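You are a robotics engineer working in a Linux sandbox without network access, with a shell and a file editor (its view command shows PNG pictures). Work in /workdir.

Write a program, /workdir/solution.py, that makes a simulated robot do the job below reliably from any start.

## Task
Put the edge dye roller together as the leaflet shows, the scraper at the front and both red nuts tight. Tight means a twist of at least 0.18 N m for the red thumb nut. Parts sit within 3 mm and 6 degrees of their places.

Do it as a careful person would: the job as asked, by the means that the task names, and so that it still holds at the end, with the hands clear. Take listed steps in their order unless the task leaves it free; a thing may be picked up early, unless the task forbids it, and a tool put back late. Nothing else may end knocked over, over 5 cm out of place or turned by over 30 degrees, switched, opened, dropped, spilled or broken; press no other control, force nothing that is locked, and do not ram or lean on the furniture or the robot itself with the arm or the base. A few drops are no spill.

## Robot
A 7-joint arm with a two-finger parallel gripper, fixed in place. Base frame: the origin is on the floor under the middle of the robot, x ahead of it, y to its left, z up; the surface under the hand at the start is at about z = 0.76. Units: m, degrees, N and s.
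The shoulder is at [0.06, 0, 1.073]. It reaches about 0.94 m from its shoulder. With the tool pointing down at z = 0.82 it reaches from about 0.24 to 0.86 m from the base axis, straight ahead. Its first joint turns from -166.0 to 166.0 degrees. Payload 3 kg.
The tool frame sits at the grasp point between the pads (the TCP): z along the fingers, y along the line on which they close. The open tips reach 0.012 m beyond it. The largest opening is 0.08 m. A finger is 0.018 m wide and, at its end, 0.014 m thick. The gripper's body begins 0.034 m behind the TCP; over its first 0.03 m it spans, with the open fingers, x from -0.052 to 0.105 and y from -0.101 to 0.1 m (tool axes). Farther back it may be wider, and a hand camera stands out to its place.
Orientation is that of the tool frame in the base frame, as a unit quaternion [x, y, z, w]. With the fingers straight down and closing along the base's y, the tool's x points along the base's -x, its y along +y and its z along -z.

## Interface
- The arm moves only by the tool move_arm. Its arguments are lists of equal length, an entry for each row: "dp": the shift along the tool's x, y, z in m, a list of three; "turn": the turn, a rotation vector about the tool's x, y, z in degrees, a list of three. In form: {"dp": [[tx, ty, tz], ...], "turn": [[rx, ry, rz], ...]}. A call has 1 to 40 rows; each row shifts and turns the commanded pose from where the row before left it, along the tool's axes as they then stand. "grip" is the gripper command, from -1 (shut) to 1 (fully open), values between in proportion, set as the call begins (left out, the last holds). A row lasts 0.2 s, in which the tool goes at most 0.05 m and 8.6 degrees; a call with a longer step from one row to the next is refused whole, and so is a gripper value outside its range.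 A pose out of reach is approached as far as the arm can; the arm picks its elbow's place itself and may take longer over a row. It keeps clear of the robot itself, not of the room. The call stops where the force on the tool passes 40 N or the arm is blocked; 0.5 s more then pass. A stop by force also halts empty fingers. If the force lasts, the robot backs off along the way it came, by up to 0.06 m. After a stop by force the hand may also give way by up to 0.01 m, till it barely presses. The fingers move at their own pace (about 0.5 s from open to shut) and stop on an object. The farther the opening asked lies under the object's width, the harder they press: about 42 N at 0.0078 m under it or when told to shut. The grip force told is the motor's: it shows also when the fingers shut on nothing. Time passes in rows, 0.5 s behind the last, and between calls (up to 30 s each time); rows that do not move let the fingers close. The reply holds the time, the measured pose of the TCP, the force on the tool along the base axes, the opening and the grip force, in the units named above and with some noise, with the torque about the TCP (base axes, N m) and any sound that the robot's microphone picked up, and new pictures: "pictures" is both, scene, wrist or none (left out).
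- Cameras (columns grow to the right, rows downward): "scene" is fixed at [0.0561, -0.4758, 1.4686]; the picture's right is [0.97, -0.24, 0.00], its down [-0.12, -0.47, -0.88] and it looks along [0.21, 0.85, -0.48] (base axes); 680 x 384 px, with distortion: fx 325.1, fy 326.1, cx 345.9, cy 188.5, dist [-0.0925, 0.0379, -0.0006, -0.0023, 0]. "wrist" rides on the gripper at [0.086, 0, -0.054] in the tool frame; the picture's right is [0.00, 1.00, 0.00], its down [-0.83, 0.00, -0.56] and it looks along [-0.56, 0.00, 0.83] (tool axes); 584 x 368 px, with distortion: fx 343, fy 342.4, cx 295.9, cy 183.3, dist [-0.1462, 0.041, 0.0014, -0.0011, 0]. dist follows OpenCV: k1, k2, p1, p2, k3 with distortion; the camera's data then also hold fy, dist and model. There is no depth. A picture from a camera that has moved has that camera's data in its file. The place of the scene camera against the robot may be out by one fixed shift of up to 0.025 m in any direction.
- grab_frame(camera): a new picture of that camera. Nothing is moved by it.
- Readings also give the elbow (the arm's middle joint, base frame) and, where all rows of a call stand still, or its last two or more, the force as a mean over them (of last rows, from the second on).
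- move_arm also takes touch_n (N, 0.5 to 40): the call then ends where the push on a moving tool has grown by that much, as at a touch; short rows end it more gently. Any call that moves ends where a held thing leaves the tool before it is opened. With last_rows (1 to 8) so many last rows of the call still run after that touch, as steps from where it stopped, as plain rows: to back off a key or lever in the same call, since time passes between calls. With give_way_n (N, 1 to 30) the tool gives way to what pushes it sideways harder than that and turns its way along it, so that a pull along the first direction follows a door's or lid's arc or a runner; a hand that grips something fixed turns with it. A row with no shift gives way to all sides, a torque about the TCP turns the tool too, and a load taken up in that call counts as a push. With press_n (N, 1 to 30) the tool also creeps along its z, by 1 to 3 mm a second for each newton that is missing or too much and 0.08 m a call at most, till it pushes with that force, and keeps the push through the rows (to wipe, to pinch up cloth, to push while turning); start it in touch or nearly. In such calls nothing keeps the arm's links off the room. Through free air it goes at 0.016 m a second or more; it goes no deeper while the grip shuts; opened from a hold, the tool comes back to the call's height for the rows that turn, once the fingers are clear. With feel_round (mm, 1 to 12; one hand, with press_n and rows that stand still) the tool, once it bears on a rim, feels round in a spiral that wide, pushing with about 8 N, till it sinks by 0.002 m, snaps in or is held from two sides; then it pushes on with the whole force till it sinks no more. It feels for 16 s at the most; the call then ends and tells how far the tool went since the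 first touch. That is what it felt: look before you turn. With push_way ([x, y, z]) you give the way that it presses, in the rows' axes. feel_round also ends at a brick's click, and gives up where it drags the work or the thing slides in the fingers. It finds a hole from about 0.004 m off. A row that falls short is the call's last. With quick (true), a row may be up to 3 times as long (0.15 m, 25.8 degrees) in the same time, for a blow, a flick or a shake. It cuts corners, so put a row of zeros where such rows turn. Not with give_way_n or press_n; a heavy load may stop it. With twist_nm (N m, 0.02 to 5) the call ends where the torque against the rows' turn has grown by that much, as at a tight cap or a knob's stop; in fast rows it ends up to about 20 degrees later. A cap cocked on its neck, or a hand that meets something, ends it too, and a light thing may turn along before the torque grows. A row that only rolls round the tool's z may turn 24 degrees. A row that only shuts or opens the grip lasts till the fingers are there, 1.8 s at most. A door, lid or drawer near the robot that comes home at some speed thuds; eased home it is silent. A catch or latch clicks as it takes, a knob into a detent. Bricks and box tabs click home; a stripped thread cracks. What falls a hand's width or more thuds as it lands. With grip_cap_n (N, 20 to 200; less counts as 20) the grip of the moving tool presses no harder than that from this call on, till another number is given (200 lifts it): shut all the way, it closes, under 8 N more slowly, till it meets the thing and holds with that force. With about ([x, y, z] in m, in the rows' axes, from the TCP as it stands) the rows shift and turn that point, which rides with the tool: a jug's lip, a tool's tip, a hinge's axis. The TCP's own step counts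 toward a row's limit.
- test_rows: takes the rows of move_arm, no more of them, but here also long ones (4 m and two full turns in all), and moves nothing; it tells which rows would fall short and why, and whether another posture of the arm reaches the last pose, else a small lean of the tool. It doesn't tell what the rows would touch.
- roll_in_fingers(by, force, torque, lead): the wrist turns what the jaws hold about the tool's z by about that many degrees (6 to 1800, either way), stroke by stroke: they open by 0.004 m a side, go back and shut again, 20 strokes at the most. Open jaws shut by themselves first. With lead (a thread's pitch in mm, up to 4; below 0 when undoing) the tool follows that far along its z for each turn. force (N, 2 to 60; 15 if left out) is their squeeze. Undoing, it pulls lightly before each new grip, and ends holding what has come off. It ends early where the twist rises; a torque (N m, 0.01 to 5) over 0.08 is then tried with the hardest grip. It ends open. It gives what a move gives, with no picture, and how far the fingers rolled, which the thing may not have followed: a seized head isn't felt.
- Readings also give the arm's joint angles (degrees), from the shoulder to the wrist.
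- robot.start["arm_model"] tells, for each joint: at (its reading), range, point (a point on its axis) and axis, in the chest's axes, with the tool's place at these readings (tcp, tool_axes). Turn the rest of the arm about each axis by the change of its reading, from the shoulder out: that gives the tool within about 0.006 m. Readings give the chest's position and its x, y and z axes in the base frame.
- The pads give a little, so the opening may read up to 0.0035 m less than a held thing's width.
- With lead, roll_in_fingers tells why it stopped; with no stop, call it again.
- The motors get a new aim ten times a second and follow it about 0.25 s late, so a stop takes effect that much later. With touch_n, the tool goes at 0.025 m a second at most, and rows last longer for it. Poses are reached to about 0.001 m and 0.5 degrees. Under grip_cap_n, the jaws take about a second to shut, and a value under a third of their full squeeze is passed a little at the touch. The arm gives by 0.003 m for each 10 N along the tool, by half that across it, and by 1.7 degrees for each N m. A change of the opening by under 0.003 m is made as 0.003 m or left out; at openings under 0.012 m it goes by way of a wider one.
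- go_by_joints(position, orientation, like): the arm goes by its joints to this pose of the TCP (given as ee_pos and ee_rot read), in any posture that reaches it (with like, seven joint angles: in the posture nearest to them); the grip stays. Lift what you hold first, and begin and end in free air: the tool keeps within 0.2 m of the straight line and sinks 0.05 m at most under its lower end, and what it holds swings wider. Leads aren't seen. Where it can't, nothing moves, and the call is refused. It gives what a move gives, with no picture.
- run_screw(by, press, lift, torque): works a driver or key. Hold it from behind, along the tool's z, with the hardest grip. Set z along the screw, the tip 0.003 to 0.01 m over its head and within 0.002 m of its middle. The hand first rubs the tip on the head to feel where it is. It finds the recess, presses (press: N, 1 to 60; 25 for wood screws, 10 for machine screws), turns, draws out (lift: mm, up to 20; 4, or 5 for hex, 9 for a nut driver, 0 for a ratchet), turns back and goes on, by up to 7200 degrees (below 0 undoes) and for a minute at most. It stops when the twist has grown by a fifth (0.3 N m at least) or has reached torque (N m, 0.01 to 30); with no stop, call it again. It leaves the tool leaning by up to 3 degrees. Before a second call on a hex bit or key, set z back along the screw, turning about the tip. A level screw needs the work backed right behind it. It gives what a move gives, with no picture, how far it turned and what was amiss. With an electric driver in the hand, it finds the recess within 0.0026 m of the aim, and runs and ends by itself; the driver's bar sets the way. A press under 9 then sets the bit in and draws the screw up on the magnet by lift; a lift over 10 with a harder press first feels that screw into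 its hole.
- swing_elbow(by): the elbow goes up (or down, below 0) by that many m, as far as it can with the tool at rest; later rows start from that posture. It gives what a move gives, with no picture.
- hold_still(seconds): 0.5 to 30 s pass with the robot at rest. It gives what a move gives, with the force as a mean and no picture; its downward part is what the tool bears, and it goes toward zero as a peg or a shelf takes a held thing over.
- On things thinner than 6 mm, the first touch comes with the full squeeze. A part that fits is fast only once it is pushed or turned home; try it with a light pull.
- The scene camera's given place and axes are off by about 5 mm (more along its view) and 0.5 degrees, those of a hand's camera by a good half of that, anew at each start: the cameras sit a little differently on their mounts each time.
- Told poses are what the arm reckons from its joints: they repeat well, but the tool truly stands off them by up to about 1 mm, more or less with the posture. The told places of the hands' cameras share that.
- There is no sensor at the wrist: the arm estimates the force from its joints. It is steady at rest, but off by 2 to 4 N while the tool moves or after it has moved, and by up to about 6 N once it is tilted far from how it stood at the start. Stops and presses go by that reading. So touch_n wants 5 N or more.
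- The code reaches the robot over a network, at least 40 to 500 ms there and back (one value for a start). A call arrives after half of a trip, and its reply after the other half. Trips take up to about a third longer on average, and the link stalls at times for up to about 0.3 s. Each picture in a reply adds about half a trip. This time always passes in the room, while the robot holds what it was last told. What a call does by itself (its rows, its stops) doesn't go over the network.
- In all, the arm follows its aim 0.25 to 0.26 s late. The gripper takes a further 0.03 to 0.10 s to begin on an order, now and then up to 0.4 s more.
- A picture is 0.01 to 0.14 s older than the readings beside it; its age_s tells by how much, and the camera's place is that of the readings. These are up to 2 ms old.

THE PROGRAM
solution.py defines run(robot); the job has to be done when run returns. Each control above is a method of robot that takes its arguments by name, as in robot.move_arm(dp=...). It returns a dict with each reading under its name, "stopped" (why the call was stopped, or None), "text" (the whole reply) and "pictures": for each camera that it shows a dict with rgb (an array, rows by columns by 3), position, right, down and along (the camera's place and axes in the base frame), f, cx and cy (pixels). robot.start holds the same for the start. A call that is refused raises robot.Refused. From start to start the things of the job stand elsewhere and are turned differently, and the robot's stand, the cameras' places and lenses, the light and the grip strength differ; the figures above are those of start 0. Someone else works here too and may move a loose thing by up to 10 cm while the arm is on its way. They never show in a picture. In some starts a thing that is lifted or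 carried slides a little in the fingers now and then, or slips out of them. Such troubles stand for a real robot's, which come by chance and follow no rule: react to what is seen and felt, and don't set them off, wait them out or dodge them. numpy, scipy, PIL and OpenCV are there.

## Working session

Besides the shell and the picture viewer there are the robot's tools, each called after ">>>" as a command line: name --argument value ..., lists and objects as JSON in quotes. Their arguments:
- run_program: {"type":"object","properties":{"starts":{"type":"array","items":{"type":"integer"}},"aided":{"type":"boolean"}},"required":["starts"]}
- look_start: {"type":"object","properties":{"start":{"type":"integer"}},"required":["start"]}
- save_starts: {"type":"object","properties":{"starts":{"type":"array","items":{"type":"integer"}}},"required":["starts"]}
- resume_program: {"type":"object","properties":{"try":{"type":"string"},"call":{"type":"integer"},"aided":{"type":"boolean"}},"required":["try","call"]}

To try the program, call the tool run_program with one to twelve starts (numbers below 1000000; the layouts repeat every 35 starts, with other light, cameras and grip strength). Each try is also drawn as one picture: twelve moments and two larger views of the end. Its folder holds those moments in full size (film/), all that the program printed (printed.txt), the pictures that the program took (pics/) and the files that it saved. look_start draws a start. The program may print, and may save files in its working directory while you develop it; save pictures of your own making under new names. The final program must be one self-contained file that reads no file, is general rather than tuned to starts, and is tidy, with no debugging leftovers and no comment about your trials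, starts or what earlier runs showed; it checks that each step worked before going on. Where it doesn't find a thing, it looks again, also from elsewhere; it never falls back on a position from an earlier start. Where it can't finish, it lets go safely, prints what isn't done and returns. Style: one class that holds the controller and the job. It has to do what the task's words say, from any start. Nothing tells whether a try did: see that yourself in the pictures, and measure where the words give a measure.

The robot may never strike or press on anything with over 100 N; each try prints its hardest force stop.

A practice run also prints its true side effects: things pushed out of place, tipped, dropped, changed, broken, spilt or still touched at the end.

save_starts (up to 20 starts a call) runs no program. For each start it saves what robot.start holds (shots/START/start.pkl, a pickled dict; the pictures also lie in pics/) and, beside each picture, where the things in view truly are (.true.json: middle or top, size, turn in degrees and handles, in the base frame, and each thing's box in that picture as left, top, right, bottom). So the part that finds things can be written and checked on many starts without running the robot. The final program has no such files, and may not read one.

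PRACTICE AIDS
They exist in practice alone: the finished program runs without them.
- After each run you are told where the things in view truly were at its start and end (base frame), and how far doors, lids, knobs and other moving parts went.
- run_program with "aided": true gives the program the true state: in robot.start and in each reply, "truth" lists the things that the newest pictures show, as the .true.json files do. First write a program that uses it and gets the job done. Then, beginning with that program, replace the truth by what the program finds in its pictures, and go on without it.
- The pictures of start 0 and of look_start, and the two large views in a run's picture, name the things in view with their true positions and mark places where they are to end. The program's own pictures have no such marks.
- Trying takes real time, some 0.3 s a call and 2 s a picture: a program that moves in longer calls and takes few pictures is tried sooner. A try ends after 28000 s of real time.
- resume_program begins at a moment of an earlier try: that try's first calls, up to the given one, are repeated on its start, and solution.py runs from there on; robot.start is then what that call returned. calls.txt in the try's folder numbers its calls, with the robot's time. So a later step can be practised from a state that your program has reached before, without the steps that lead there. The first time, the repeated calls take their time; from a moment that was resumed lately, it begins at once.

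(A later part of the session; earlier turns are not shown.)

```bash
cd /workdir && cat src/e_robot.py src/f_find.py
```

```text
# ---------------------------------------------------------------- the controller and the job

class Mishap(Exception):
    """A step did not go as planned."""


class DyeRollerJob:
    """Finds the kit on its board and puts it together in the leaflet's order."""

    def __init__(self, robot):
        self.robot = robot
        self.read(robot.start)
        model = robot.start["arm_model"]
        joints = 1000 * (np.array(model["point"]) + robot.start.get("chest position", CHEST))
        tip = 1000 * (np.array(model["tcp"]) + robot.start.get("chest position", CHEST))
        self.shoulder = joints[1]
        self.upper_arm, self.forearm = (np.linalg.norm(joints[3] - joints[k]) for k in (1, 5))
        self.forearm_dip = angle_between(joints[5] - joints[3], np.array(model["axis"][4]))
        self.hand_length = (tip - joints[5]) @ model["axis"][6]
        self.wrist_offset = np.linalg.norm(np.cross(tip - joints[5], model["axis"][6]))
        self.roll_range = model["range"][6]
        self.camera_on_tool = inverse(self.tool) @ make_view(robot.start["pictures"]["wrist"]).told
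        self.camera_samples = 1
        self.mount = np.eye(4)
        self.base = None
        self.fixtures = []
        self.parts = []
        self.held = None

    # ------------------------------------------------------------ moving

    def read(self, reply):
        self.reply = reply
        self.tool = shift(*1000 * np.array(reply["ee_pos"]))
        self.tool[:3, :3] = Rotation.from_quat(reply["ee_rot"]).as_matrix()
        self.width = 1000 * reply["gripper_width"]
        self.force = np.array(reply["wrist_force"])
        return reply["stopped"]

    def posture(self, tool):
        """Spare reach in mm, the last joint's angle, and how far the wrist's joints are from their limits."""
        down = tool[:3, 2]
        link = flange = tool[:3, 3] - self.hand_length * down - self.shoulder
        for _ in range(4):
            out = unit(link - (link @ down) * down)
            wrist = flange - self.wrist_offset * out
            span = np.linalg.norm(wrist)
            bend = np.arccos(min(1, (self.forearm ** 2 + span ** 2 - self.upper_arm ** 2) / (2 * self.forearm * span)))
            dip, side = bend + np.radians(self.forearm_dip), unit(np.array([-wrist[1], wrist[0], 0]))
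            link = (np.cos(dip) * wrist + np.sin(dip) * (side[[1, 2, 0]] * wrist[[2, 0, 1]]
                                                         - side[[2, 0, 1]] * wrist[[1, 2, 0]])) / span
        low, high = self.roll_range
        middle = (low + high) / 2
        roll = middle + wrap(np.degrees(np.arctan2(out @ tool[:3, 1], -out @ tool[:3, 0])) - middle)
        pitch, swivel = angle_between(link, down), angle_between(np.cross(out, down), side)
        free = min(roll - low, high - roll, pitch - 10, 170 - pitch, 135 - swivel, (span - 300) / 3)
        return self.upper_arm + self.forearm - span, roll, free

    def reaches(self, tool, spare=2.5, free=10):
        posture = self.posture(tool)
        return posture[0] >= spare and posture[2] >= free

    def glide(self, start, end, step=45.0):
        """Poses along a straight line, rolling the way round that the last joint allows."""
        hinge = np.cross(start[:3, 2], end[:3, 2])
        swing = unit(hinge) * angle_between(start[:3, 2], end[:3, 2])
        twist = turn_of(inverse(spin(swing, 1) @ start) @ end)[2]
        bearings = [np.degrees(np.arctan2(*(pose[:3, 3] - self.shoulder)[1::-1])) for pose in (start, end)]
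        expected = self.posture(end)[1] - self.posture(start)[1] - wrap(bearings[1] - bearings[0])
        twist += 360 * round((expected - twist) / 360)
        way = end[:3, 3] - start[:3, 3]
        count = int(np.ceil(max(np.linalg.norm(way) / step, np.hypot(np.linalg.norm(swing), twist) / 8.2, 1)))
        return [nudged(start, t * np.r_[way, swing]) @ spin(Z, t * twist) for t in np.arange(1, count + 1) / count]

    def follow(self, poses, **options):
        """Run the tool through the poses; tell why it stopped, if it did."""
        before = self.tool
        for first in range(0, len(poses), 40):
            steps = []
            for pose in poses[first:first + 40]:
                steps.append(inverse(before) @ pose)
                before = pose
            stopped = self.read(self.robot.move_arm(dp=[(s[:3, 3] / 1000).tolist() for s in steps],
                                                    turn=[turn_of(s).tolist() for s in steps], **options))
            if stopped:
                log("   stopped:", stopped[:70], self.force)
                return stopped
        return None

    def go(self, target, step=45.0, **options):
        return self.follow(self.glide(self.tool, target, step), **options)

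    def settle(self, target, within=0.3, tries=5):
        """Work the tool through its joints' dead band onto the target."""
        for _ in range(tries):
            error = offset(self.tool, target)
            if np.linalg.norm(error[:3]) < within and np.linalg.norm(error[3:]) < 1.2 * within:
                break
            self.follow([nudged(self.tool, 0.7 * error), nudged(self.tool, 0.7 * error)])

    def set_fingers(self, width):
        for _ in range(2):
            self.follow([self.tool], grip=float(np.clip(width / 40 - 1, -1, 1)))
            if width <= 0 or abs(self.width - width) < 3.5:
                break

    def obstacles(self, *but):
        return [body for body in self.fixtures + self.parts if all(body is not other for other in but)]

    def room_along(self, poses, width, *but):
        """The least clearance of the hand, and of what it holds, over the poses."""
        points = hand_skin(width)
        if self.held:
            points = np.vstack([points, place(self.held.in_hand, self.held.form.skin)])
        bodies = self.obstacles(self.held, *but)
        return min(clearance(place(pose, points), bodies) for pose in poses)

    def route(self, target):
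        """A clear way to the target: straight, over the top, or by way of the board's front."""
        if self.base is None:
            return self.glide(self.tool, target)
        needed = min(14, self.room_along([self.tool, target], self.width) - 1.5)
        for by_porch, height in product((False, True), (80, 110, 140, 170) if self.held else (140, 180)):
            level = self.base.pose[2, 3] + height
            up, over = (raised(pose, max(0, level - pose[2, 3])) for pose in (self.tool, target))
            porch = self.on_base(0, -90, height)
            turning = [nudged(pose, np.r_[porch - pose[:3, 3], 0, 0, 0]) for pose in (up, over) if by_porch]
            poses = [self.tool]
            for stop in (up, *turning, over, target):
                if np.linalg.norm(offset(poses[-1], stop)) > 0.05 or stop is target:
                    poses += self.glide(poses[-1], stop, 20.0 if self.held else 35.0)
            if all(self.reaches(pose, 0.5, 2) for pose in poses[1:]) and self.room_along(poses, self.width) >= needed:
                return poses[1:]
        return None

    def travel(self, target, poses=None):
        poses = poses or self.route(target)
        if poses is None:
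            raise Mishap("no clear way for the hand")
        stopped = self.follow(poses)
        if stopped or np.linalg.norm(offset(self.tool, target)) > 8:
            raise Mishap(f"the hand did not get there ({stopped})")

    # ------------------------------------------------------------ looking

    def snap(self):
        """A picture from the hand's camera, taken at rest."""
        self.follow([self.tool], pictures="wrist")
        view = make_view(self.reply["pictures"]["wrist"])
        self.camera_samples += 1
        self.camera_on_tool = nudged(self.camera_on_tool,
                                     offset(self.camera_on_tool, inverse(self.tool) @ view.told) / self.camera_samples)
        view.pose = view.told @ self.mount
        view.tool = view.told @ inverse(self.camera_on_tool)
        view.hand = [fingers_at(view.tool, self.width)]
        view.wood = USUAL_WOOD if self.base is None else wood_colour(view, self.base.pose)
        return view

    def look_at(self, target, span, toward=-Z, along=None):
        """A picture of the target from about that far and that direction, its long side along a given line."""
        outward = unit((target - self.shoulder) * (1, 1, 0))
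        roll_now = self.posture(self.tool)[1]
        options = []
        for lean, roll in product((0, 10, 20, 30, 45), range(0, 360, 15)):
            axis = unit(unit(toward) + np.tan(np.radians(lean)) * outward)
            camera = shift(*target - span * axis)
            right = unit(np.cross(axis, outward))
            camera[:3, :3] = np.c_[right, np.cross(axis, right), axis]
            camera = camera @ spin(Z, roll)
            tool = camera @ inverse(self.camera_on_tool)
            spare, roll_then, free = self.posture(tool)
            if spare > 10 and free > 18:
                askew = 0 if along is None else 90 - abs(90 - angle_between(camera[:3, 0], along))
                sideways = abs(tool[2, 1]) * 15
                options.append((lean + 0.6 * angle_between(tool[:3, 2], -Z) + 0.5 * askew + sideways
                                + 0.03 * abs(roll_then - roll_now), tool))
        for _, tool in sorted(options, key=lambda option: option[0])[:30]:
            poses = self.room_along([tool], self.width) >= 15 and self.route(tool)
            if poses:
                self.travel(tool, poses)
                return self.snap()
        raise Mishap("no place to look from")

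    def on_base(self, x, y, z):
        return place(self.base.pose, (x, y, z))

    def find_base(self):
        """Find the base in the first pictures, or else by looking round, and measure it."""
        views = [make_view(picture) for picture in self.robot.start["pictures"].values()]
        for heading in (30, -10, 70, -50, 110, -90, None):
            for view in views:
                view.wood = USUAL_WOOD
            score, rough = max((rough_base(view, BENCH_HEIGHT) for view in views), key=lambda found: found[0])
            if score > 0.3 and self.measure_base(rough):
                return
            if heading is not None:
                self.go(shift(0, 0, max(0, 1120 - self.tool[2, 3])) @ self.tool)
                self.travel(spin(Z, heading) @ shift(500, 0, 1120) @ spin(Y, 174))
                views = [self.snap(), make_view(self.robot.grab_frame(camera="scene")["pictures"]["scene"])]
        raise Mishap("the base was not found")

    def measure_base(self, rough):
        """Fit the base, and with it the camera's true place on the hand, in pictures from several sides."""
        view = self.look_at(rough[:3, 3], 420, -Z + 0.3 * rough[:3, 1], rough[:3, 0])
        score, rough = rough_base(view, BENCH_HEIGHT)
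        if score < 0.3:
            return False
        view.wood = wood_colour(view, rough)
        spots = np.array(list(product(np.arange(-27.0, 28, 3), repeat=2)))
        found = [Record(form=BASE, pose=pose) for _, pose in guesses(BASE_KIND, *resting(BASE), [view], rough, spots, 6)
                 if pose[:3, 1] @ rough[:3, 1] > 0.8]
        for body in found:
            fit([(body, prior(body.pose, (6, 6, 4, 0.2, 0.2, 4)))], [view])
        if not found:
            return False
        self.base = max(found, key=lambda body: edge_share(body, [view])[0])
        self.fixtures = [self.base] + [Record(form=form, pose=self.base.pose) for form in (HOLDERS, ROOM)]
        views, axes = [view], self.base.pose[:3, :3]
        for toward in ((0, 0.8, -1), (0.6, 0.2, -1), (0, 0, -1), (-0.6, 0.2, -1)):
            views.append(self.look_at(self.on_base(0, 0, 30), 230, axes @ toward))
        for reaches in ((12, 8, 5), (4, 3, 2, 2)):
            level = shift(*self.base.pose[:3, 3]) @ spin(Z, turn_of(self.base.pose)[2])
            self.mount = fit([(self.base, prior(level, (6, 6, 4, 0.02, 0.02, 3)))], views, (), reaches, self.mount)
        for body in self.fixtures:
            body.pose = self.base.pose
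        share = edge_share(self.base, views[1:])[0]
        log("base", self.base.pose[:3, 3], turn_of(self.base.pose), "mount", offset(np.eye(4), self.mount), share)
        if share < 0.4:
            self.base, self.fixtures, self.mount = None, [], np.eye(4)
        return self.base is not None

    # ------------------------------------------------------------ finding the parts

    def candidates(self, kind, views, spots, others):
        """Poses in which the pictures may show a part of this kind, the likeliest first."""
        found = []
        for rest, period in kind.rests:
            rough = guesses(kind, rest, period, views, self.base.pose, spots, 6)
            for score, pose in rough:
                if score > 0.35 * rough[0][0]:
                    body = Record(kind=kind, form=kind.form, pose=pose, seat=None)
                    fit([(body, prior(pose, (4, 4, 2, 2, 2, 4)))], views, others, (5, 3, 2))
                    body.quality = quality(body, views, others)
                    found.append(body)
        return sorted(found, key=lambda body: -body.quality)

    def is_free(self, body):
        """Whether no other known part takes up this one's place."""
        return clearance(place(body.pose, body.form.core), [p for p in self.parts if p is not body]) > -1.5

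    def missing(self, kind):
        return len(kind.seats) - sum(part.kind is kind for part in self.parts)

    def pick_out(self, views, spots):
        """Add those of the missing parts that the pictures show; doubtful ones get a closer look."""
        doubtful = []
        for kind in KINDS:
            if self.missing(kind):
                for body in self.candidates(kind, views, spots, [self.base, *self.parts]):
                    if self.missing(kind) and self.is_free(body):
                        if body.quality > 0.5:
                            self.parts.append(body)
                        elif body.quality > 0.25:
                            doubtful.append(body)
        for body in doubtful:
            if self.missing(body.kind) and self.is_free(body) and self.inspect(body):
                self.parts.append(body)
        for part in self.parts:
            log("  ", part.kind.name, offset(np.eye(4), inverse(self.base.pose) @ part.pose), round(part.quality, 2))

    def survey(self):
        """Look the board over, from other places if need be, till all parts are known."""
        axes = self.base.pose[:3, :3]
        for y, pitch, span in ((-40, 0.15, 310), (-80, -0.1, 260), (0, 0.6, 260)):
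            if any(self.missing(kind) for kind in KINDS):
                self.pick_out([self.look_at(self.on_base(x, y, 0), span, axes @ (lean, pitch, -1), axes[:, 0])
                               for x, lean in ((-270, 0.1), (-150, -0.2), (40, 0), (210, 0))], SPOTS)

    def inspect(self, part):
        """Measure a loose part from near by and from two sides; tell whether it is there."""
        middle = place(part.pose, part.form.middle)
        outward = unit((middle - self.shoulder) * (1, 1, 0))
        views = [self.look_at(middle, 190, -Z + 0.25 * outward + 0.3 * side * np.cross(Z, outward)) for side in SIDES]
        others = [self.base] + [other for other in self.parts if other is not part]
        trials = []
        for turn in HALF_TURN:
            body = Record(kind=part.kind, form=part.form, pose=part.pose @ turn)
            fit([(body, prior(body.pose, (4, 4, 2, 3, 3, 4)))], views, others, (8, 4, 2, 2))
            trials.append((quality(body, views, others), body.pose))
        part.quality, pose = max(trials, key=lambda trial: trial[0])
        log("inspect", part.kind.name, np.array([t[0] for t in trials]), offset(part.pose, pose))
        if part.quality > 0.42:
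            part.pose = pose
        return part.quality > 0.42

    def lose(self, part):
        """Forget where a part was, and look for it round that place first."""
        self.parts = [other for other in self.parts if other is not part]
        last = place(inverse(self.base.pose) @ part.pose, part.form.middle) * (1, 1, 0)
        axes = self.base.pose[:3, :3]
        views = [self.look_at(self.on_base(*last), 300, axes @ (0.25 * side, 0.15, -1), axes[:, 0]) for side in SIDES]
        self.pick_out(views, SPOTS[np.linalg.norm(SPOTS - last[:2], axis=1) < 150])
        self.survey()
```

```bash
cd /workdir && cat src/g_hands.py src/z_run.py src/zz_dev.py
```

```text
    # ------------------------------------------------------------ taking and putting

    def best_grasp(self, part, goals, lead):
        """The easiest grasp that takes the part from where it is to one of the goals, or None."""
        options = []
        for grasp in part.kind.grasps:
            take = part.pose @ grasp.tool
            if take[2, 2] < -0.25:
                for goal in goals:
                    put = goal @ grasp.tool
                    if put[2, 2] < -0.25:
                        leans = np.degrees(np.arccos(np.minimum(1, [-take[2, 2], -put[2, 2]])))
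                        options.append((grasp.rank + leans @ (0.2, 0.4), grasp, take, goal, put))
        best, rooms = None, {}
        for cost, grasp, take, goal, put in sorted(options, key=lambda option: option[0]):
            if best and cost >= best.cost:
                break
            above = take @ shift(0, 0, -APPROACH)
            if not all(self.reaches(pose) for pose in (take, put, above, raised(take, 50), raised(put, lead + 12))):
                continue
            if id(grasp) not in rooms:
                rooms[id(grasp)] = self.best_opening(part, grasp, [take, take @ shift(0, 0, -15), above])
            room, opening = rooms[id(grasp)]
            if room > 1.5:
                room_there = self.room_along([put, raised(put, lead)], grasp.width + RELEASE, part)
                cost += 15 / room + 15 / max(room_there, 0.01) + 0.01 * abs(self.posture(take)[1] - self.posture(put)[1])
                if room_there > 1.5 and (best is None or cost < best.cost):
                    best = Record(cost=cost, grasp=grasp, goal=goal, opening=opening, lead=lead, rooms=(room, room_there))
        return best

    def best_opening(self, part, grasp, poses):
        """The opening of the fingers that leaves most room on the way in, and that room."""
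        choices = [min(80, max(13, grasp.width + slack)) for slack in (18, 12, 7)]
        return max((self.room_along(poses, width), width) for width in choices)

    def refit(self, part, view):
        """Correct a loose part's pose by one more picture; tell whether it is still there."""
        others = [self.base] + [other for other in self.parts if other is not part]
        body = Record(kind=part.kind, form=part.form, pose=part.pose)
        fit([(body, prior(part.pose, (2, 2, 0.7, 0.7, 0.7, 2)))], [view], others, (8, 4, 2))
        part.quality = quality(body, [view], others)
        log("refit", part.kind.name, round(part.quality, 2), offset(part.pose, body.pose))
        if part.quality > 0.35:
            part.pose = body.pose
        return part.quality > 0.35

    def take(self, part, plan):
        """Grip the part as planned and lift it clear."""
        grasp = plan.grasp
        self.set_fingers(plan.opening)
        self.travel(part.pose @ grasp.tool @ shift(0, 0, -APPROACH))
        if not self.refit(part, self.snap()):
            raise Mishap(f"the {part.kind.name} is not where it was")
        target = part.pose @ grasp.tool
        self.settle(target @ shift(0, 0, -APPROACH), 0.8)
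        if self.go(target, 4, touch_n=8):
            self.go(target @ shift(0, 0, -APPROACH), 10)
            raise Mishap(f"the fingers met something at the {part.kind.name}")
        self.settle(target, 0.5, 3)
        self.snap()
        self.set_fingers(0)
        log("gripped", self.width, self.reply["grip_force"], self.force)
        if not grasp.width - 4.5 < self.width < grasp.width + 2.5 or self.width < 0.7:
            self.set_fingers(plan.opening)
            self.go(target @ shift(0, 0, -APPROACH), 10)
            raise Mishap(f"the {part.kind.name} was not gripped")
        self.held, part.in_hand, part.grasp = part, inverse(self.tool) @ part.pose, grasp
        self.go(raised(self.tool, 30), 6)

    def sight(self, goal):
        """Measure the held part and its surroundings in one picture: the tool's pose that sets it on its goal."""
        part, view = self.held, self.snap()
        part.pose = view.tool @ part.in_hand
        base = Record(form=BASE, pose=self.base.pose)
        seated = [other for other in self.parts if other.seat is not None and other is not part]
        loose = [other for other in self.parts if other.seat is None and other is not part]
        belief = prior(part.pose, (3, 1.5, 3, 1, 4, 1), view.tool)
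        fit([(part, belief), (base, prior(base.pose, (1.5, 1.5, 0.7, 0.1, 0.1, 0.4)))], [view], seated + loose, (10, 6, 3, 2, 2))
        change = offset(part.in_hand, inverse(view.tool) @ part.pose)
        part.in_hand = inverse(view.tool) @ part.pose
        log("sight", part.kind.name, "q", np.array([quality(part, [view], [base] + seated), edge_share(base, [view], [part] + seated)[0]]),
            "hand", change, "base", offset(self.base.pose, base.pose))
        goal = base.pose @ inverse(self.base.pose) @ goal
        return goal @ inverse(part.pose) @ self.tool

    def put(self, plan):
        """Bring the held part over its goal, line it up by sight and lower it till it sits."""
        part, height = self.held, plan.lead + 8
        self.travel(raised(plan.goal @ inverse(part.in_hand), height))
        for attempt in range(5):
            for _ in range(3):
                target = self.sight(plan.goal)
                error = offset(self.tool, raised(target, height))
                log("  error", error)
                self.settle(raised(target, height))
                if np.linalg.norm(error) < 1.5:
                    break
            self.go(raised(target, -1), 2, touch_n=7)
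            short = (self.tool - target)[2, 3]
            log("  lowered", offset(target, self.tool), self.force)
            if short < 1.5:
                break
            self.snap()
            self.go(raised(target, height), 6)
        else:
            raise Mishap(f"the {part.kind.name} does not go in")
        self.snap()
        part.pose = plan.goal

    def release(self):
        part, self.held = self.held, None
        self.set_fingers(max(13, part.grasp.width + RELEASE))
        self.go(self.tool @ shift(0, 0, -APPROACH), 8)
        self.snap()

    def run(self):
        self.find_base()
        self.survey()
        for kind in KINDS:
            for seat in kind.seats:
                part = [p for p in self.parts if p.kind is kind and p.seat is None][0]
                self.inspect(part)
                plan = self.best_grasp(part, [self.base.pose @ seat @ twin for twin in kind.twins], kind.lead)
                log("plan", kind.name, plan.cost, np.array(plan.rooms), plan.opening, offset(np.eye(4), plan.grasp.tool))
                self.take(part, plan)
                if kind.name == "thumb nut":
                    self.travel(raised(plan.goal @ inverse(part.in_hand), 22))
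                    for _ in range(2):
                        self.settle(raised(self.sight(plan.goal), 22))
                    self.snap()
                    return
                self.put(plan)
                self.release()
                part.seat = seat


def run(robot):
    DyeRollerJob(robot).run()


import pickle
TRACE = []
CALLS = [0]


def log(*a):
    np.set_printoptions(suppress=True, precision=2, linewidth=200)
    print(f"[c{CALLS[0]} p{len(TRACE)}]", *[round(float(x), 2) if isinstance(x, (float, np.floating)) else x for x in a])


def state_of(job):
    return dict(mount=job.mount, cam=job.camera_on_tool, base=job.base and job.base.pose, tool=job.tool, width=job.width,
                calls=CALLS[0], parts=[dict({k: v for k, v in vars(p).items() if k not in ("kind", "form")},
                                            kind=[k.name for k in KINDS].index(p.kind.name), held=p is job.held) for p in job.parts])


_snap, _read = DyeRollerJob.snap, DyeRollerJob.read


def snap(self):
    view = _snap(self)
    TRACE.append(state_of(self))
    pickle.dump(TRACE, open("trace.pkl", "wb"))
    return view


def read(self, reply):
    CALLS[0] += reply is not self.robot.start
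    return _read(self, reply)


DyeRollerJob.snap, DyeRollerJob.read = snap, read


def restore(robot, folder, index=-1, layout=0):
    """Dev only: the job as it stood at one picture of an earlier try."""
    now = robot.start
    start = pickle.load(open(f"/workdir/shots/{layout}/start.pkl", "rb"))
    job = DyeRollerJob(Record(start=start))
    job.robot = robot
    state = pickle.load(open(f"/workdir/runs/{folder}/trace.pkl", "rb"))[index]
    job.mount, job.camera_on_tool, job.camera_samples = state["mount"], state["cam"], 30
    job.base = Record(form=BASE, pose=state["base"])
    job.fixtures = [job.base] + [Record(form=form, pose=job.base.pose) for form in (HOLDERS, ROOM)]
    for entry in state["parts"]:
        kind = KINDS[entry["kind"]]
        part = Record(**dict(entry, kind=kind, form=kind.form))
        job.parts.append(part)
        if entry["held"]:
            job.held = part
    job.tool, job.width = state["tool"], state["width"]
    if now is not None:
        job.read(now)
    CALLS[0] = state["calls"]
    return job
```

```bash
cd /workdir && cat tools/dev.py tools/tr.py tools/t4.py tools/t5.py tools/mont.py; cat exp/n4.py; cat runs/013_start0/printed.txt | head -120; ls runs; ls runs/013_start0 runs/013_start0/pics | head -100
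```

```text
import sys,json,glob,pickle,os
sys.path.insert(0,'/workdir')
src=''.join(open(f).read() for f in sorted(glob.glob('/workdir/src/*.py')))
exec(compile(src,'all','exec'))
np.set_printoptions(suppress=True,precision=2,linewidth=200)
def loadpic(f):
    d=json.load(open(f[:-4]+'.json')); d['rgb']=cv2.imread(f)[:,:,::-1].copy(); return d
CAM0=shift(86,0,-55); CAM0[:3,:3]=np.c_[[0,1,0],[-.8267,0,-.5626],[-.5626,0,.8267]]
def loadview(f,width=80):
    v=make_view(loadpic(f)); v.name=f
    if 'wrist' in f: v.hand=[fingers_at(v.told@inverse(CAM0),width)]
    return v
def overlay(v,bodies,others=(),s=2,crop=None):
    im=cv2.resize(v.rgb[:,:,::-1],None,fx=s,fy=s,interpolation=cv2.INTER_CUBIC); im=(255*(np.clip(im,0,255)/255)**.8).astype(np.uint8).copy()
    for b in bodies:
        m=match_edges(v,b,[o for o in [*bodies,*others] if o is not b],2); e,t,_,w=edge_errors(m,.8)
        for p,tt in zip(project(v,w),t):
            cv2.circle(im,tuple(int(x) for x in np.round(((p+.5)*s-.5)*8)),6,(0,255,0) if tt>.4 else (0,0,255),-1,cv2.LINE_AA,3)
    if crop is not None:
        c=project(v,crop[0]); im=cv2.getRectSubPix(im,crop[1],tuple(float(x) for x in c*s))
    return im[::-1,::-1].copy()
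def grid(L,cols):
    L=list(L)
    while len(L)%cols: L.append(L[0]*0)
    return np.vstack([np.hstack(L[i:i+cols]) for i in range(0,len(L),cols)])
FORMS={'dye tank':('tank',TANK,15),'orange scraper':('scraper',SCRAPER,19),'bearing block':('block',BLOCK,22),'brass roller':('roller',ROLLER,0),'fence plate':('plate',PLATE,8),'red thumb nut':('nut',NUT,12.5)}
def truth(s):
    th={}
    for c in ('scene','wrist'):
        for t in json.load(open(f'/workdir/shots/{s%35}/pics/000_{c}.true.json'))['things']: th[(t['name'],tuple(t['centre']))]=t
    T=list(th.values()); sc=[t for t in T if t['name']=='orange scraper'][0]
    base=shift(*(np.array(sc['centre'])*1000-[0,0,19]))@spin(Z,sc['yaw'])@shift(260,90,0)
    B=[Record(name=FORMS[t['name']][0],form=FORMS[t['name']][1],tilt=t['tilt'],pose=shift(*np.array(t['centre'])*1000)@spin(Z,t['yaw'])@shift(0,0,-FORMS[t['name']][2])) for t in T if t['name'] in FORMS]
    return base,B
from dev import *
def at(folder,k,layout=None):
    """job restored at picture k (1-based as in the log's p number) with snap() returning that picture"""
    layout=int(folder.split('start')[1])%35
    job=restore(Record(start=None),folder,k-1,layout)
    fs=sorted(glob.glob(f'/workdir/runs/{folder}/pics/*_wrist.png'),key=lambda f:int(os.path.basename(f).split('_')[0]))
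    n=len(pickle.load(open(f'/workdir/runs/{folder}/trace.pkl','rb')))
    f=fs[len(fs)-n+k-1]
    view=make_view(loadpic(f)); view.name=f
    view.pose=view.told@job.mount; view.tool=view.told@inverse(job.camera_on_tool); view.hand=[fingers_at(view.tool,job.width)]
    view.wood=wood_colour(view,job.base.pose)
    job.snap=lambda: view
    return job,view
from tr import *
L=[]
for k in map(int,sys.argv[2:]):
    job,v=at(sys.argv[1],k)
    part=job.held; part.pose=v.tool@part.in_hand
    base=Record(form=BASE,pose=job.base.pose)
    seated=[p for p in job.parts if p.seat is not None]
    fit([(part, prior(part.pose, (3, 1.5, 3, 1, 4, 1), v.tool)), (base, prior(base.pose, (1.5, 1.5, 0.7, 0.1, 0.1, 0.4)))], [v], seated, (10, 6, 3, 2, 2))
    print(k,offset(np.eye(4),inverse(base.pose)@part.pose))
    L.append(overlay(v,[part,base],seated,s=3,crop=(place(part.pose,part.form.middle)*.5+.5*place(base.pose,(0,-20,20)),(1900,1000))))
cv2.imwrite('/workdir/view/a.png',grid(L,1))
from tr import *
folder=sys.argv[1]
T=pickle.load(open(f'/workdir/runs/{folder}/trace.pkl','rb'))
fs=sorted(glob.glob(f'/workdir/runs/{folder}/pics/*_wrist.png'))[-len(T):]
cam=T[-1]['cam']; B=T[-1]['base']
for k,(s,f) in enumerate(zip(T,fs),1):
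    d=json.load(open(f[:-4]+'.json'))
    told=shift(*1000*np.array(d['position'])); told[:3,:3]=Rotation.from_matrix(np.c_[d['right'],d['down'],d['along']]).as_matrix()
    t=told@inverse(cam)
    print(k,offset(inverse(B)@s['tool'],inverse(B)@t),place(inverse(B),s['tool'][:3,3]), d.get('age_s'))
print(d)
import sys,cv2,numpy as np,glob
# mont.py out cols scale rot files...
out,cols,sc,rot=sys.argv[1],int(sys.argv[2]),float(sys.argv[3]),int(sys.argv[4])
L=[]
for f in sys.argv[5:]:
    im=cv2.imread(f)
    if rot: im=im[::-1,::-1]
    im=cv2.resize(im,(int(584*sc),int(368*sc)),interpolation=cv2.INTER_CUBIC if sc>1 else cv2.INTER_AREA).copy()
    cv2.putText(im,f.split('/')[-1][:-4],(5,18),0,0.55,(0,255,255),1);L.append(im)
while len(L)%cols: L.append(L[0]*0)
cv2.imwrite(out,np.vstack([np.hstack(L[i:i+cols]) for i in range(0,len(L),cols)]))


def brief(r):
    return " | ".join(l for l in r["text"].split("\n") if not l.startswith(("ee_", "wrist", "joint", "elbow", "chest", "truth", "t:", "mean", "torque", "grip")))


def twist(job, n=4):
    t = []
    for _ in range(n):
        job.follow([job.tool])
        t.append(job.reply["torque"][2])
    return np.array(t)


def run(robot):
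    job = restore(robot, "015_start0")
    job.follow([job.tool @ spin(Z, -20 * k) for k in range(1, 2)])
    log("open, after back", twist(job))
    job.set_fingers(0)
    job.go(job.tool @ spin(Z, -100))
    log("undone", twist(job))
    for k in range(40):
        job.follow([job.tool @ spin(Z, 2 * i) for i in (1, 2, 3, 4)], pictures="wrist")
        b = brief(job.reply)
        yaw = [t for t in job.reply.get("truth", []) if "nut" in t["name"]][0]["yaw"]
        t = twist(job)
        log(k, job.reply["joint angles"][6], yaw, t, t.mean(), job.force, b)
        if job.reply["joint angles"][6] > 150: break
[c10 p5] base [571.08 401.59 769.92] [  0.01  -0.   -44.93] mount [-3.17 -2.37  3.92 -0.02  0.3  -0.11] 0.66
[c18 p9]    dye tank [-298.96    1.72    0.03    0.65   -0.27   26.27] 0.69
[c18 p9]    scraper [-260.68  -88.57   -0.61    1.34    0.8     0.5 ] 0.73
[c18 p9]    bearing block [-182.93 -105.58   -0.66   -0.23   -0.09  112.22] 0.68
[c18 p9]    bearing block [-301.58 -132.73   -0.73    0.59    0.5   103.9 ] 0.6
[c18 p9]    roller [169.91 -85.04  24.22   0.    -0.03   0.29] 0.61
[c18 p9]    fence plate [169.9   20.24  -0.59  -0.44   0.32   0.05] 0.74
[c18 p9]    thumb nut [264.92 -78.93  -0.87  -0.07   0.06  -2.8 ] 0.75
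[c18 p9]    thumb nut [274.92  15.06  -0.52  -0.05  -0.    -0.08] 0.75
[c22 p11] inspect dye tank [0.72 0.64] [-0.13 -0.1   0.19 -0.32  0.59  0.18]
[c22 p11] plan dye tank 9.76 [9.   4.59] 74 [   0.     -0.42   29.97 -123.13  123.13    8.61]
[c25 p12] refit dye tank 0.71 [ 0.12  0.08 -0.2  -0.07 -0.   -0.02]
[c29 p13] gripped 55.2 41.7 [ 2.   0.3 -0.1]
[c32 p14] sight dye tank q [0.66 0.49] hand [ 0.8  -0.2   0.04 -0.    0.27  0.02] base [ 0.25  0.77 -0.56 -0.06 -0.07  0.01]
[c32 p14]   error [-0.42 -0.06  1.29  0.04 -0.62 -0.19]
[c38 p15] sight dye tank q [0.65 0.49] hand [-0.03  0.03  0.03  0.01  0.    0.01] base [ 0.57  0.52 -0.63  0.05  0.04  0.1 ]
[c38 p15]   error [ 0.45  0.17 -0.25  0.31 -0.03 -0.1 ]
[c44 p15]    stopped: stopped in row 7: the force on the tool changed by as much as was aske [-0.3  1.   0.7]
[c44 p15]   lowered [ 0.15 -0.17  3.15  0.09 -0.05  0.12] [-0.3  1.   0.7]
[c47 p17] sight dye tank q [0.66 0.48] hand [-0.06 -0.04 -0.03 -0.03 -0.08  0.03] base [ 0.46  0.47 -0.67  0.   -0.02  0.09]
[c47 p17]   error [-0.13  0.32 -0.14 -0.32 -0.28  0.24]
[c53 p17]    stopped: stopped in row 7: the force on the tool changed by as much as was aske [ 0.3 -1.2  0.4]
[c53 p17]   lowered [-0.07 -0.32  0.64  0.22 -0.15  0.25] [ 0.3 -1.2  0.4]
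[c61 p21] inspect scraper [0.61 0.61] [-0.4   0.03  1.8   0.69  0.36 -0.22]
[c61 p21] plan scraper 6.71 [6.58 4.  ] 21 [  0.   0.  43. 180.   0.   0.]
[c64 p22] refit scraper 0.67 [ 0.12 -1.    0.02 -0.74  0.75 -0.34]
[c71 p23] gripped 1.6 42.5 [ 0.7 -0.7  0.6]
[c74 p24] sight scraper q [0.71 0.6 ] hand [-1.45  0.54  1.1  -0.39  0.   -0.72] base [-0.42  0.36 -0.53 -0.05  0.03 -0.07]
[c74 p24]   error [ 0.01 -1.75  0.26  0.12  0.04 -0.89]
[c80 p25] sight scraper q [0.71 0.57] hand [-0.79 -0.    0.7   0.17 -1.3  -0.19] base [-0.61  0.52 -0.72 -0.09  0.08  0.  ]
[c80 p25]   error [-0.47  0.68  0.03 -0.96 -0.71 -0.52]
[c86 p26] sight scraper q [0.72 0.56] hand [-0.38 -0.04  0.49  0.05 -0.12 -0.04] base [-0.6   0.49 -0.69 -0.06  0.05  0.01]
[c86 p26]   error [ 0.57 -1.01  0.39  0.14 -0.03 -0.06]
[c92 p26]   lowered [ 0.13  0.31  1.41  0.48  0.02 -0.04] [-1.9 -0.7  3.8]
[c100 p30] inspect bearing block [0.74 0.74] [  -0.27    0.25    0.45   -0.19   -0.12 -179.52]
[c100 p30] plan bearing block 6.24 [9.1 4. ] 32 [  0.    18.    46.   127.28 127.28   0.  ]
[c103 p31] refit bearing block 0.75 [-0.66 -0.04 -0.33  0.08  0.02 -0.16]
[c107 p32] gripped 13.2 41.4 [ 1.5  0.  -0.2]
[c110 p33] sight bearing block q [0.69 0.63] hand [-0.47  0.26 -0.81 -1.11 -0.48  0.15] base [-0.32 -0.28 -0.4   0.05  0.04  0.01]
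[c110 p33]   error [-0.75 -1.87 -0.79  1.31  0.52  0.04]
[c116 p34] sight bearing block q [0.68 0.62] hand [ 0.13 -0.04 -0.14  0.03 -0.08 -0.  ] base [-0.36 -0.14 -0.59  0.06  0.01 -0.02]
[c116 p34]   error [ 0.17 -0.12 -0.44  0.47  0.15  0.01]
[c119 p34]    stopped: stopped in row 16: the force on the tool changed by as much as was ask [ 1.2 -0.4 -0.2]
[c119 p34]   lowered [-0.07  0.52 44.34  0.02  0.18 -0.16] [ 1.2 -0.4 -0.2]
[c122 p36] sight bearing block q [0.69 0.61] hand [ 0.06 -0.06 -0.02  0.14 -0.05 -0.08] base [-0.25 -0.2  -0.59  0.06  0.03  0.02]
[c122 p36]   error [ 0.11 -0.05  0.94  0.21 -0.09  0.02]
[c125 p36]    stopped: stopped in row 17: the force on the tool changed by as much as was ask [ 2.3 -0.7 -0.8]
[c125 p36]   lowered [ 0.19  0.85 44.46  0.29 -0.2  -0.03] [ 2.3 -0.7 -0.8]
[c128 p38] sight bearing block q [0.68 0.6 ] hand [ 0.03 -0.07  0.04  0.13  0.01 -0.04] base [-0.34 -0.46 -0.49  0.05  0.02 -0.  ]
[c128 p38]   error [ 0.61  0.27  0.53  0.13 -0.19 -0.03]
[c134 p38]    stopped: stopped in row 36: the force on the tool changed by as much as was ask [ 2.  -0.9  0. ]
[c134 p38]   lowered [ 0.09  1.03  0.47 -0.45  0.06  0.03] [ 2.  -0.9  0. ]
[c142 p42] inspect bearing block [0.65 0.65] [ 0.36  0.01  0.43 -0.41 -0.45 -0.01]
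[c142 p42] plan bearing block 6.1 [9.1 4. ] 32 [   0.     18.     46.    127.28 -127.28    0.  ]
[c145 p43] refit bearing block 0.64 [-0.24  0.08  0.02  0.01  0.12  0.06]
[c148 p44] gripped 13.2 41.9 [1.6 1.4 1. ]
[c151 p45] sight bearing block q [0.74 0.56] hand [-0.02 -0.25  0.21 -0.47 -0.15 -0.6 ] base [ 0.09 -0.29 -0.17 -0.03  0.03  0.08]
[c151 p45]   error [ 0.81  0.07 -1.51 -0.55  0.05 -0.59]
[c155 p46] sight bearing block q [0.74 0.59] hand [ 0.01  0.06 -0.03 -0.01 -0.01  0.05] base [ 0.09 -0.32 -0.02 -0.03  0.01  0.05]
[c155 p46]   error [-0.01  0.3  -0.14  0.16 -0.11  0.16]
[c161 p46]   lowered [ 0.61  0.6  -0.26  0.07 -0.17  0.2 ] [ 0.  -0.3  2.9]
[c169 p50] inspect roller [0.61 0.61] [-0.2  -0.11  0.74  0.06  0.06 -0.25]
[c169 p50] plan roller 7.26 [2.76 9.1 ] 34 [   0.      0.     19.5   127.28 -127.28    0.  ]
[c172 p51] refit roller 0.56 [ 0.33  0.08 -0.51  0.01  0.01 -0.02]
[c176 p52] gripped 15.8 42.2 [ 2.2 -0.8  0. ]
[c179 p53] sight roller q [0.64 0.57] hand [ 0.62 -0.2  -0.31  0.02 -0.    0.11] base [ 0.44  0.51 -0.6   0.06 -0.    0.12]
[c179 p53]   error [ 1.48  0.22 -1.36 -0.05 -0.08  0.16]
[c185 p54] sight roller q [0.65 0.57] hand [ 0.    0.02 -0.01 -0.01 -0.    0.  ] base [ 0.59  0.5  -0.44  0.06  0.01  0.14]
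[c185 p54]   error [ 0.17 -0.2   0.39 -0.2   0.25  0.36]
[c191 p54]   lowered [ 0.43 -0.1   0.41 -0.04  0.02  0.11] [1.6 0.1 0. ]
[c199 p58] inspect fence plate [0.75 0.57] [ 0.04 -0.36 -0.13  0.18 -0.41  0.01]
[c199 p58] plan fence plate 14.6 [2.19 9.53] 67 [ 17.9   0.   15.  180.    0.    0. ]
[c202 p59] refit fence plate 0.55 [-0.71  0.4  -0.16 -0.09  0.14 -0.09]
[c209 p60] gripped 59.6 42.2 [ 1.7 -1.  -0.7]
[c212 p61] sight fence plate q [0.12 0.59] hand [ 0.27 -0.28 -0.46  0.1   0.62 -0.16] base [-0.53  0.41 -0.67 -0.    0.01  0.23]
[c212 p61]   error [-1.87 -0.57 -1.83  0.36  0.35  0.08]
[c218 p62] sight fence plate q [0.05 0.64] hand [-0.3   0.19  0.12 -0.06 -0.34  0.08] base [-0.94  0.47 -0.39 -0.02 -0.    0.12]
[c218 p62]   error [-0.07  0.01  0.41  0.07 -0.41  0.02]
[c224 p62]   lowered [ 0.07  0.19  0.09  0.07 -0.15 -0.02] [ 0.3 -1.5  0.3]
[c232 p66] inspect thumb nut [0.74 0.74] [-0.48 -0.32  1.25 -0.41  0.28  2.38]
[c232 p66] plan thumb nut 3.18 [ 9.07 11.6 ] 45.6 [  0.    0.   23.5   0.  180.    0. ]
[c235 p67] refit thumb nut 0.71 [ 0.09 -0.06 -0.59  0.57  0.06 -0.04]
[c239 p68] gripped 26.4 41.8 [0.  0.1 0. ]
[c242 p69] sight thumb nut q [0.6  0.66] hand [-0.73  0.3  -0.8  -0.17  0.13  0.  ] base [ 0.51 -0.56 -0.73  0.   -0.02 -0.06]
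[c248 p70] sight thumb nut q [0.56 0.65] hand [-0.04  0.01  0.03  0.02 -0.02 -0.  ] base [ 0.9  -0.59 -0.54  0.02  0.01 -0.04]
002_start1
004_start0
005_start0
006_start2
007_start0
008_start0
009_start0
009_start10
009_start16
009_start17
009_start2
009_start21
009_start22
009_start25
009_start3
009_start4
009_start5
009_start7
010_start1
010_start11
010_start12
010_start13
010_start14
010_start15
010_start18
010_start19
010_start20
010_start6
010_start8
010_start9
011_start23
011_start24
011_start26
011_start27
011_start28
011_start29
011_start30
011_start31
011_start32
011_start33
011_start34
012_start0
013_start0
014_start0
015_start0
016_start0
017_start0
runs/013_start0:
calls.txt
film
film.png
pics
printed.txt
solution.py
trace.pkl

runs/013_start0/pics:
000_scene.json
000_scene.png
000_wrist.json
000_wrist.png
002_wrist.json
002_wrist.png
005_wrist.json
005_wrist.png
007_wrist.json
007_wrist.png
010_wrist.json
010_wrist.png
013_wrist.json
013_wrist.png
015_wrist.json
015_wrist.png
018_wrist.json
018_wrist.png
021_wrist.json
021_wrist.png
023_wrist.json
023_wrist.png
026_wrist.json
026_wrist.png
028_wrist.json
028_wrist.png
033_wrist.json
033_wrist.png
036_wrist.json
036_wrist.png
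042_wrist.json
042_wrist.png
049_wrist.json
049_wrist.png
057_wrist.json
057_wrist.png
060_wrist.json
060_wrist.png
068_wrist.json
068_wrist.png
072_wrist.json
072_wrist.png
074_wrist.json
074_wrist.png
077_wrist.json
077_wrist.png
081_wrist.json
081_wrist.png
088_wrist.json
088_wrist.png
093_wrist.json
093_wrist.png
099_wrist.json
099_wrist.png
106_wrist.json
106_wrist.png
114_wrist.json
114_wrist.png
118_wrist.json
118_wrist.png
120_wrist.json
120_wrist.png
123_wrist.json
123_wrist.png
126_wrist.json
126_wrist.png
130_wrist.json
130_wrist.png
135_wrist.json
135_wrist.png
141_wrist.json
141_wrist.png
146_wrist.json
146_wrist.png
148_wrist.json
148_wrist.png
152_wrist.json
152_wrist.png
155_wrist.json
155_wrist.png
163_wrist.json
163_wrist.png
166_wrist.json
166_wrist.png
168_wrist.json
168_wrist.png
171_wrist.json
171_wrist.png
174_wrist.json
174_wrist.png
```

View /workdir/start0/pics/000_scene.png

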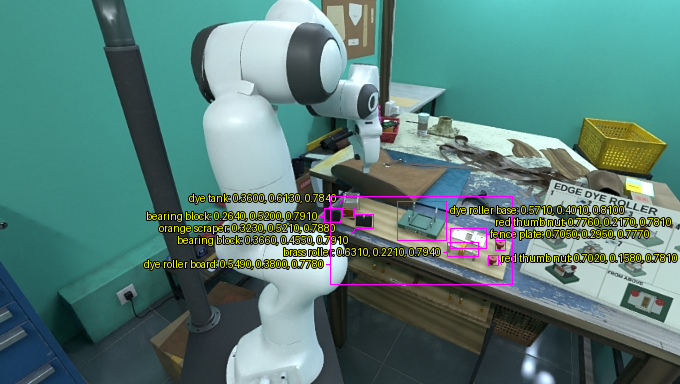

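```bash
cd /workdir/tools && python t4.py 013_start0 34 54 && ls ../runs/013_start0/pics/*_wrist.png | wc -l
```

```text
34 [-41.92  -0.17  90.5   -0.23  -0.43  -0.01]
54 [-0.27  0.14 74.61  0.32 -0.04 -0.36]
72
```

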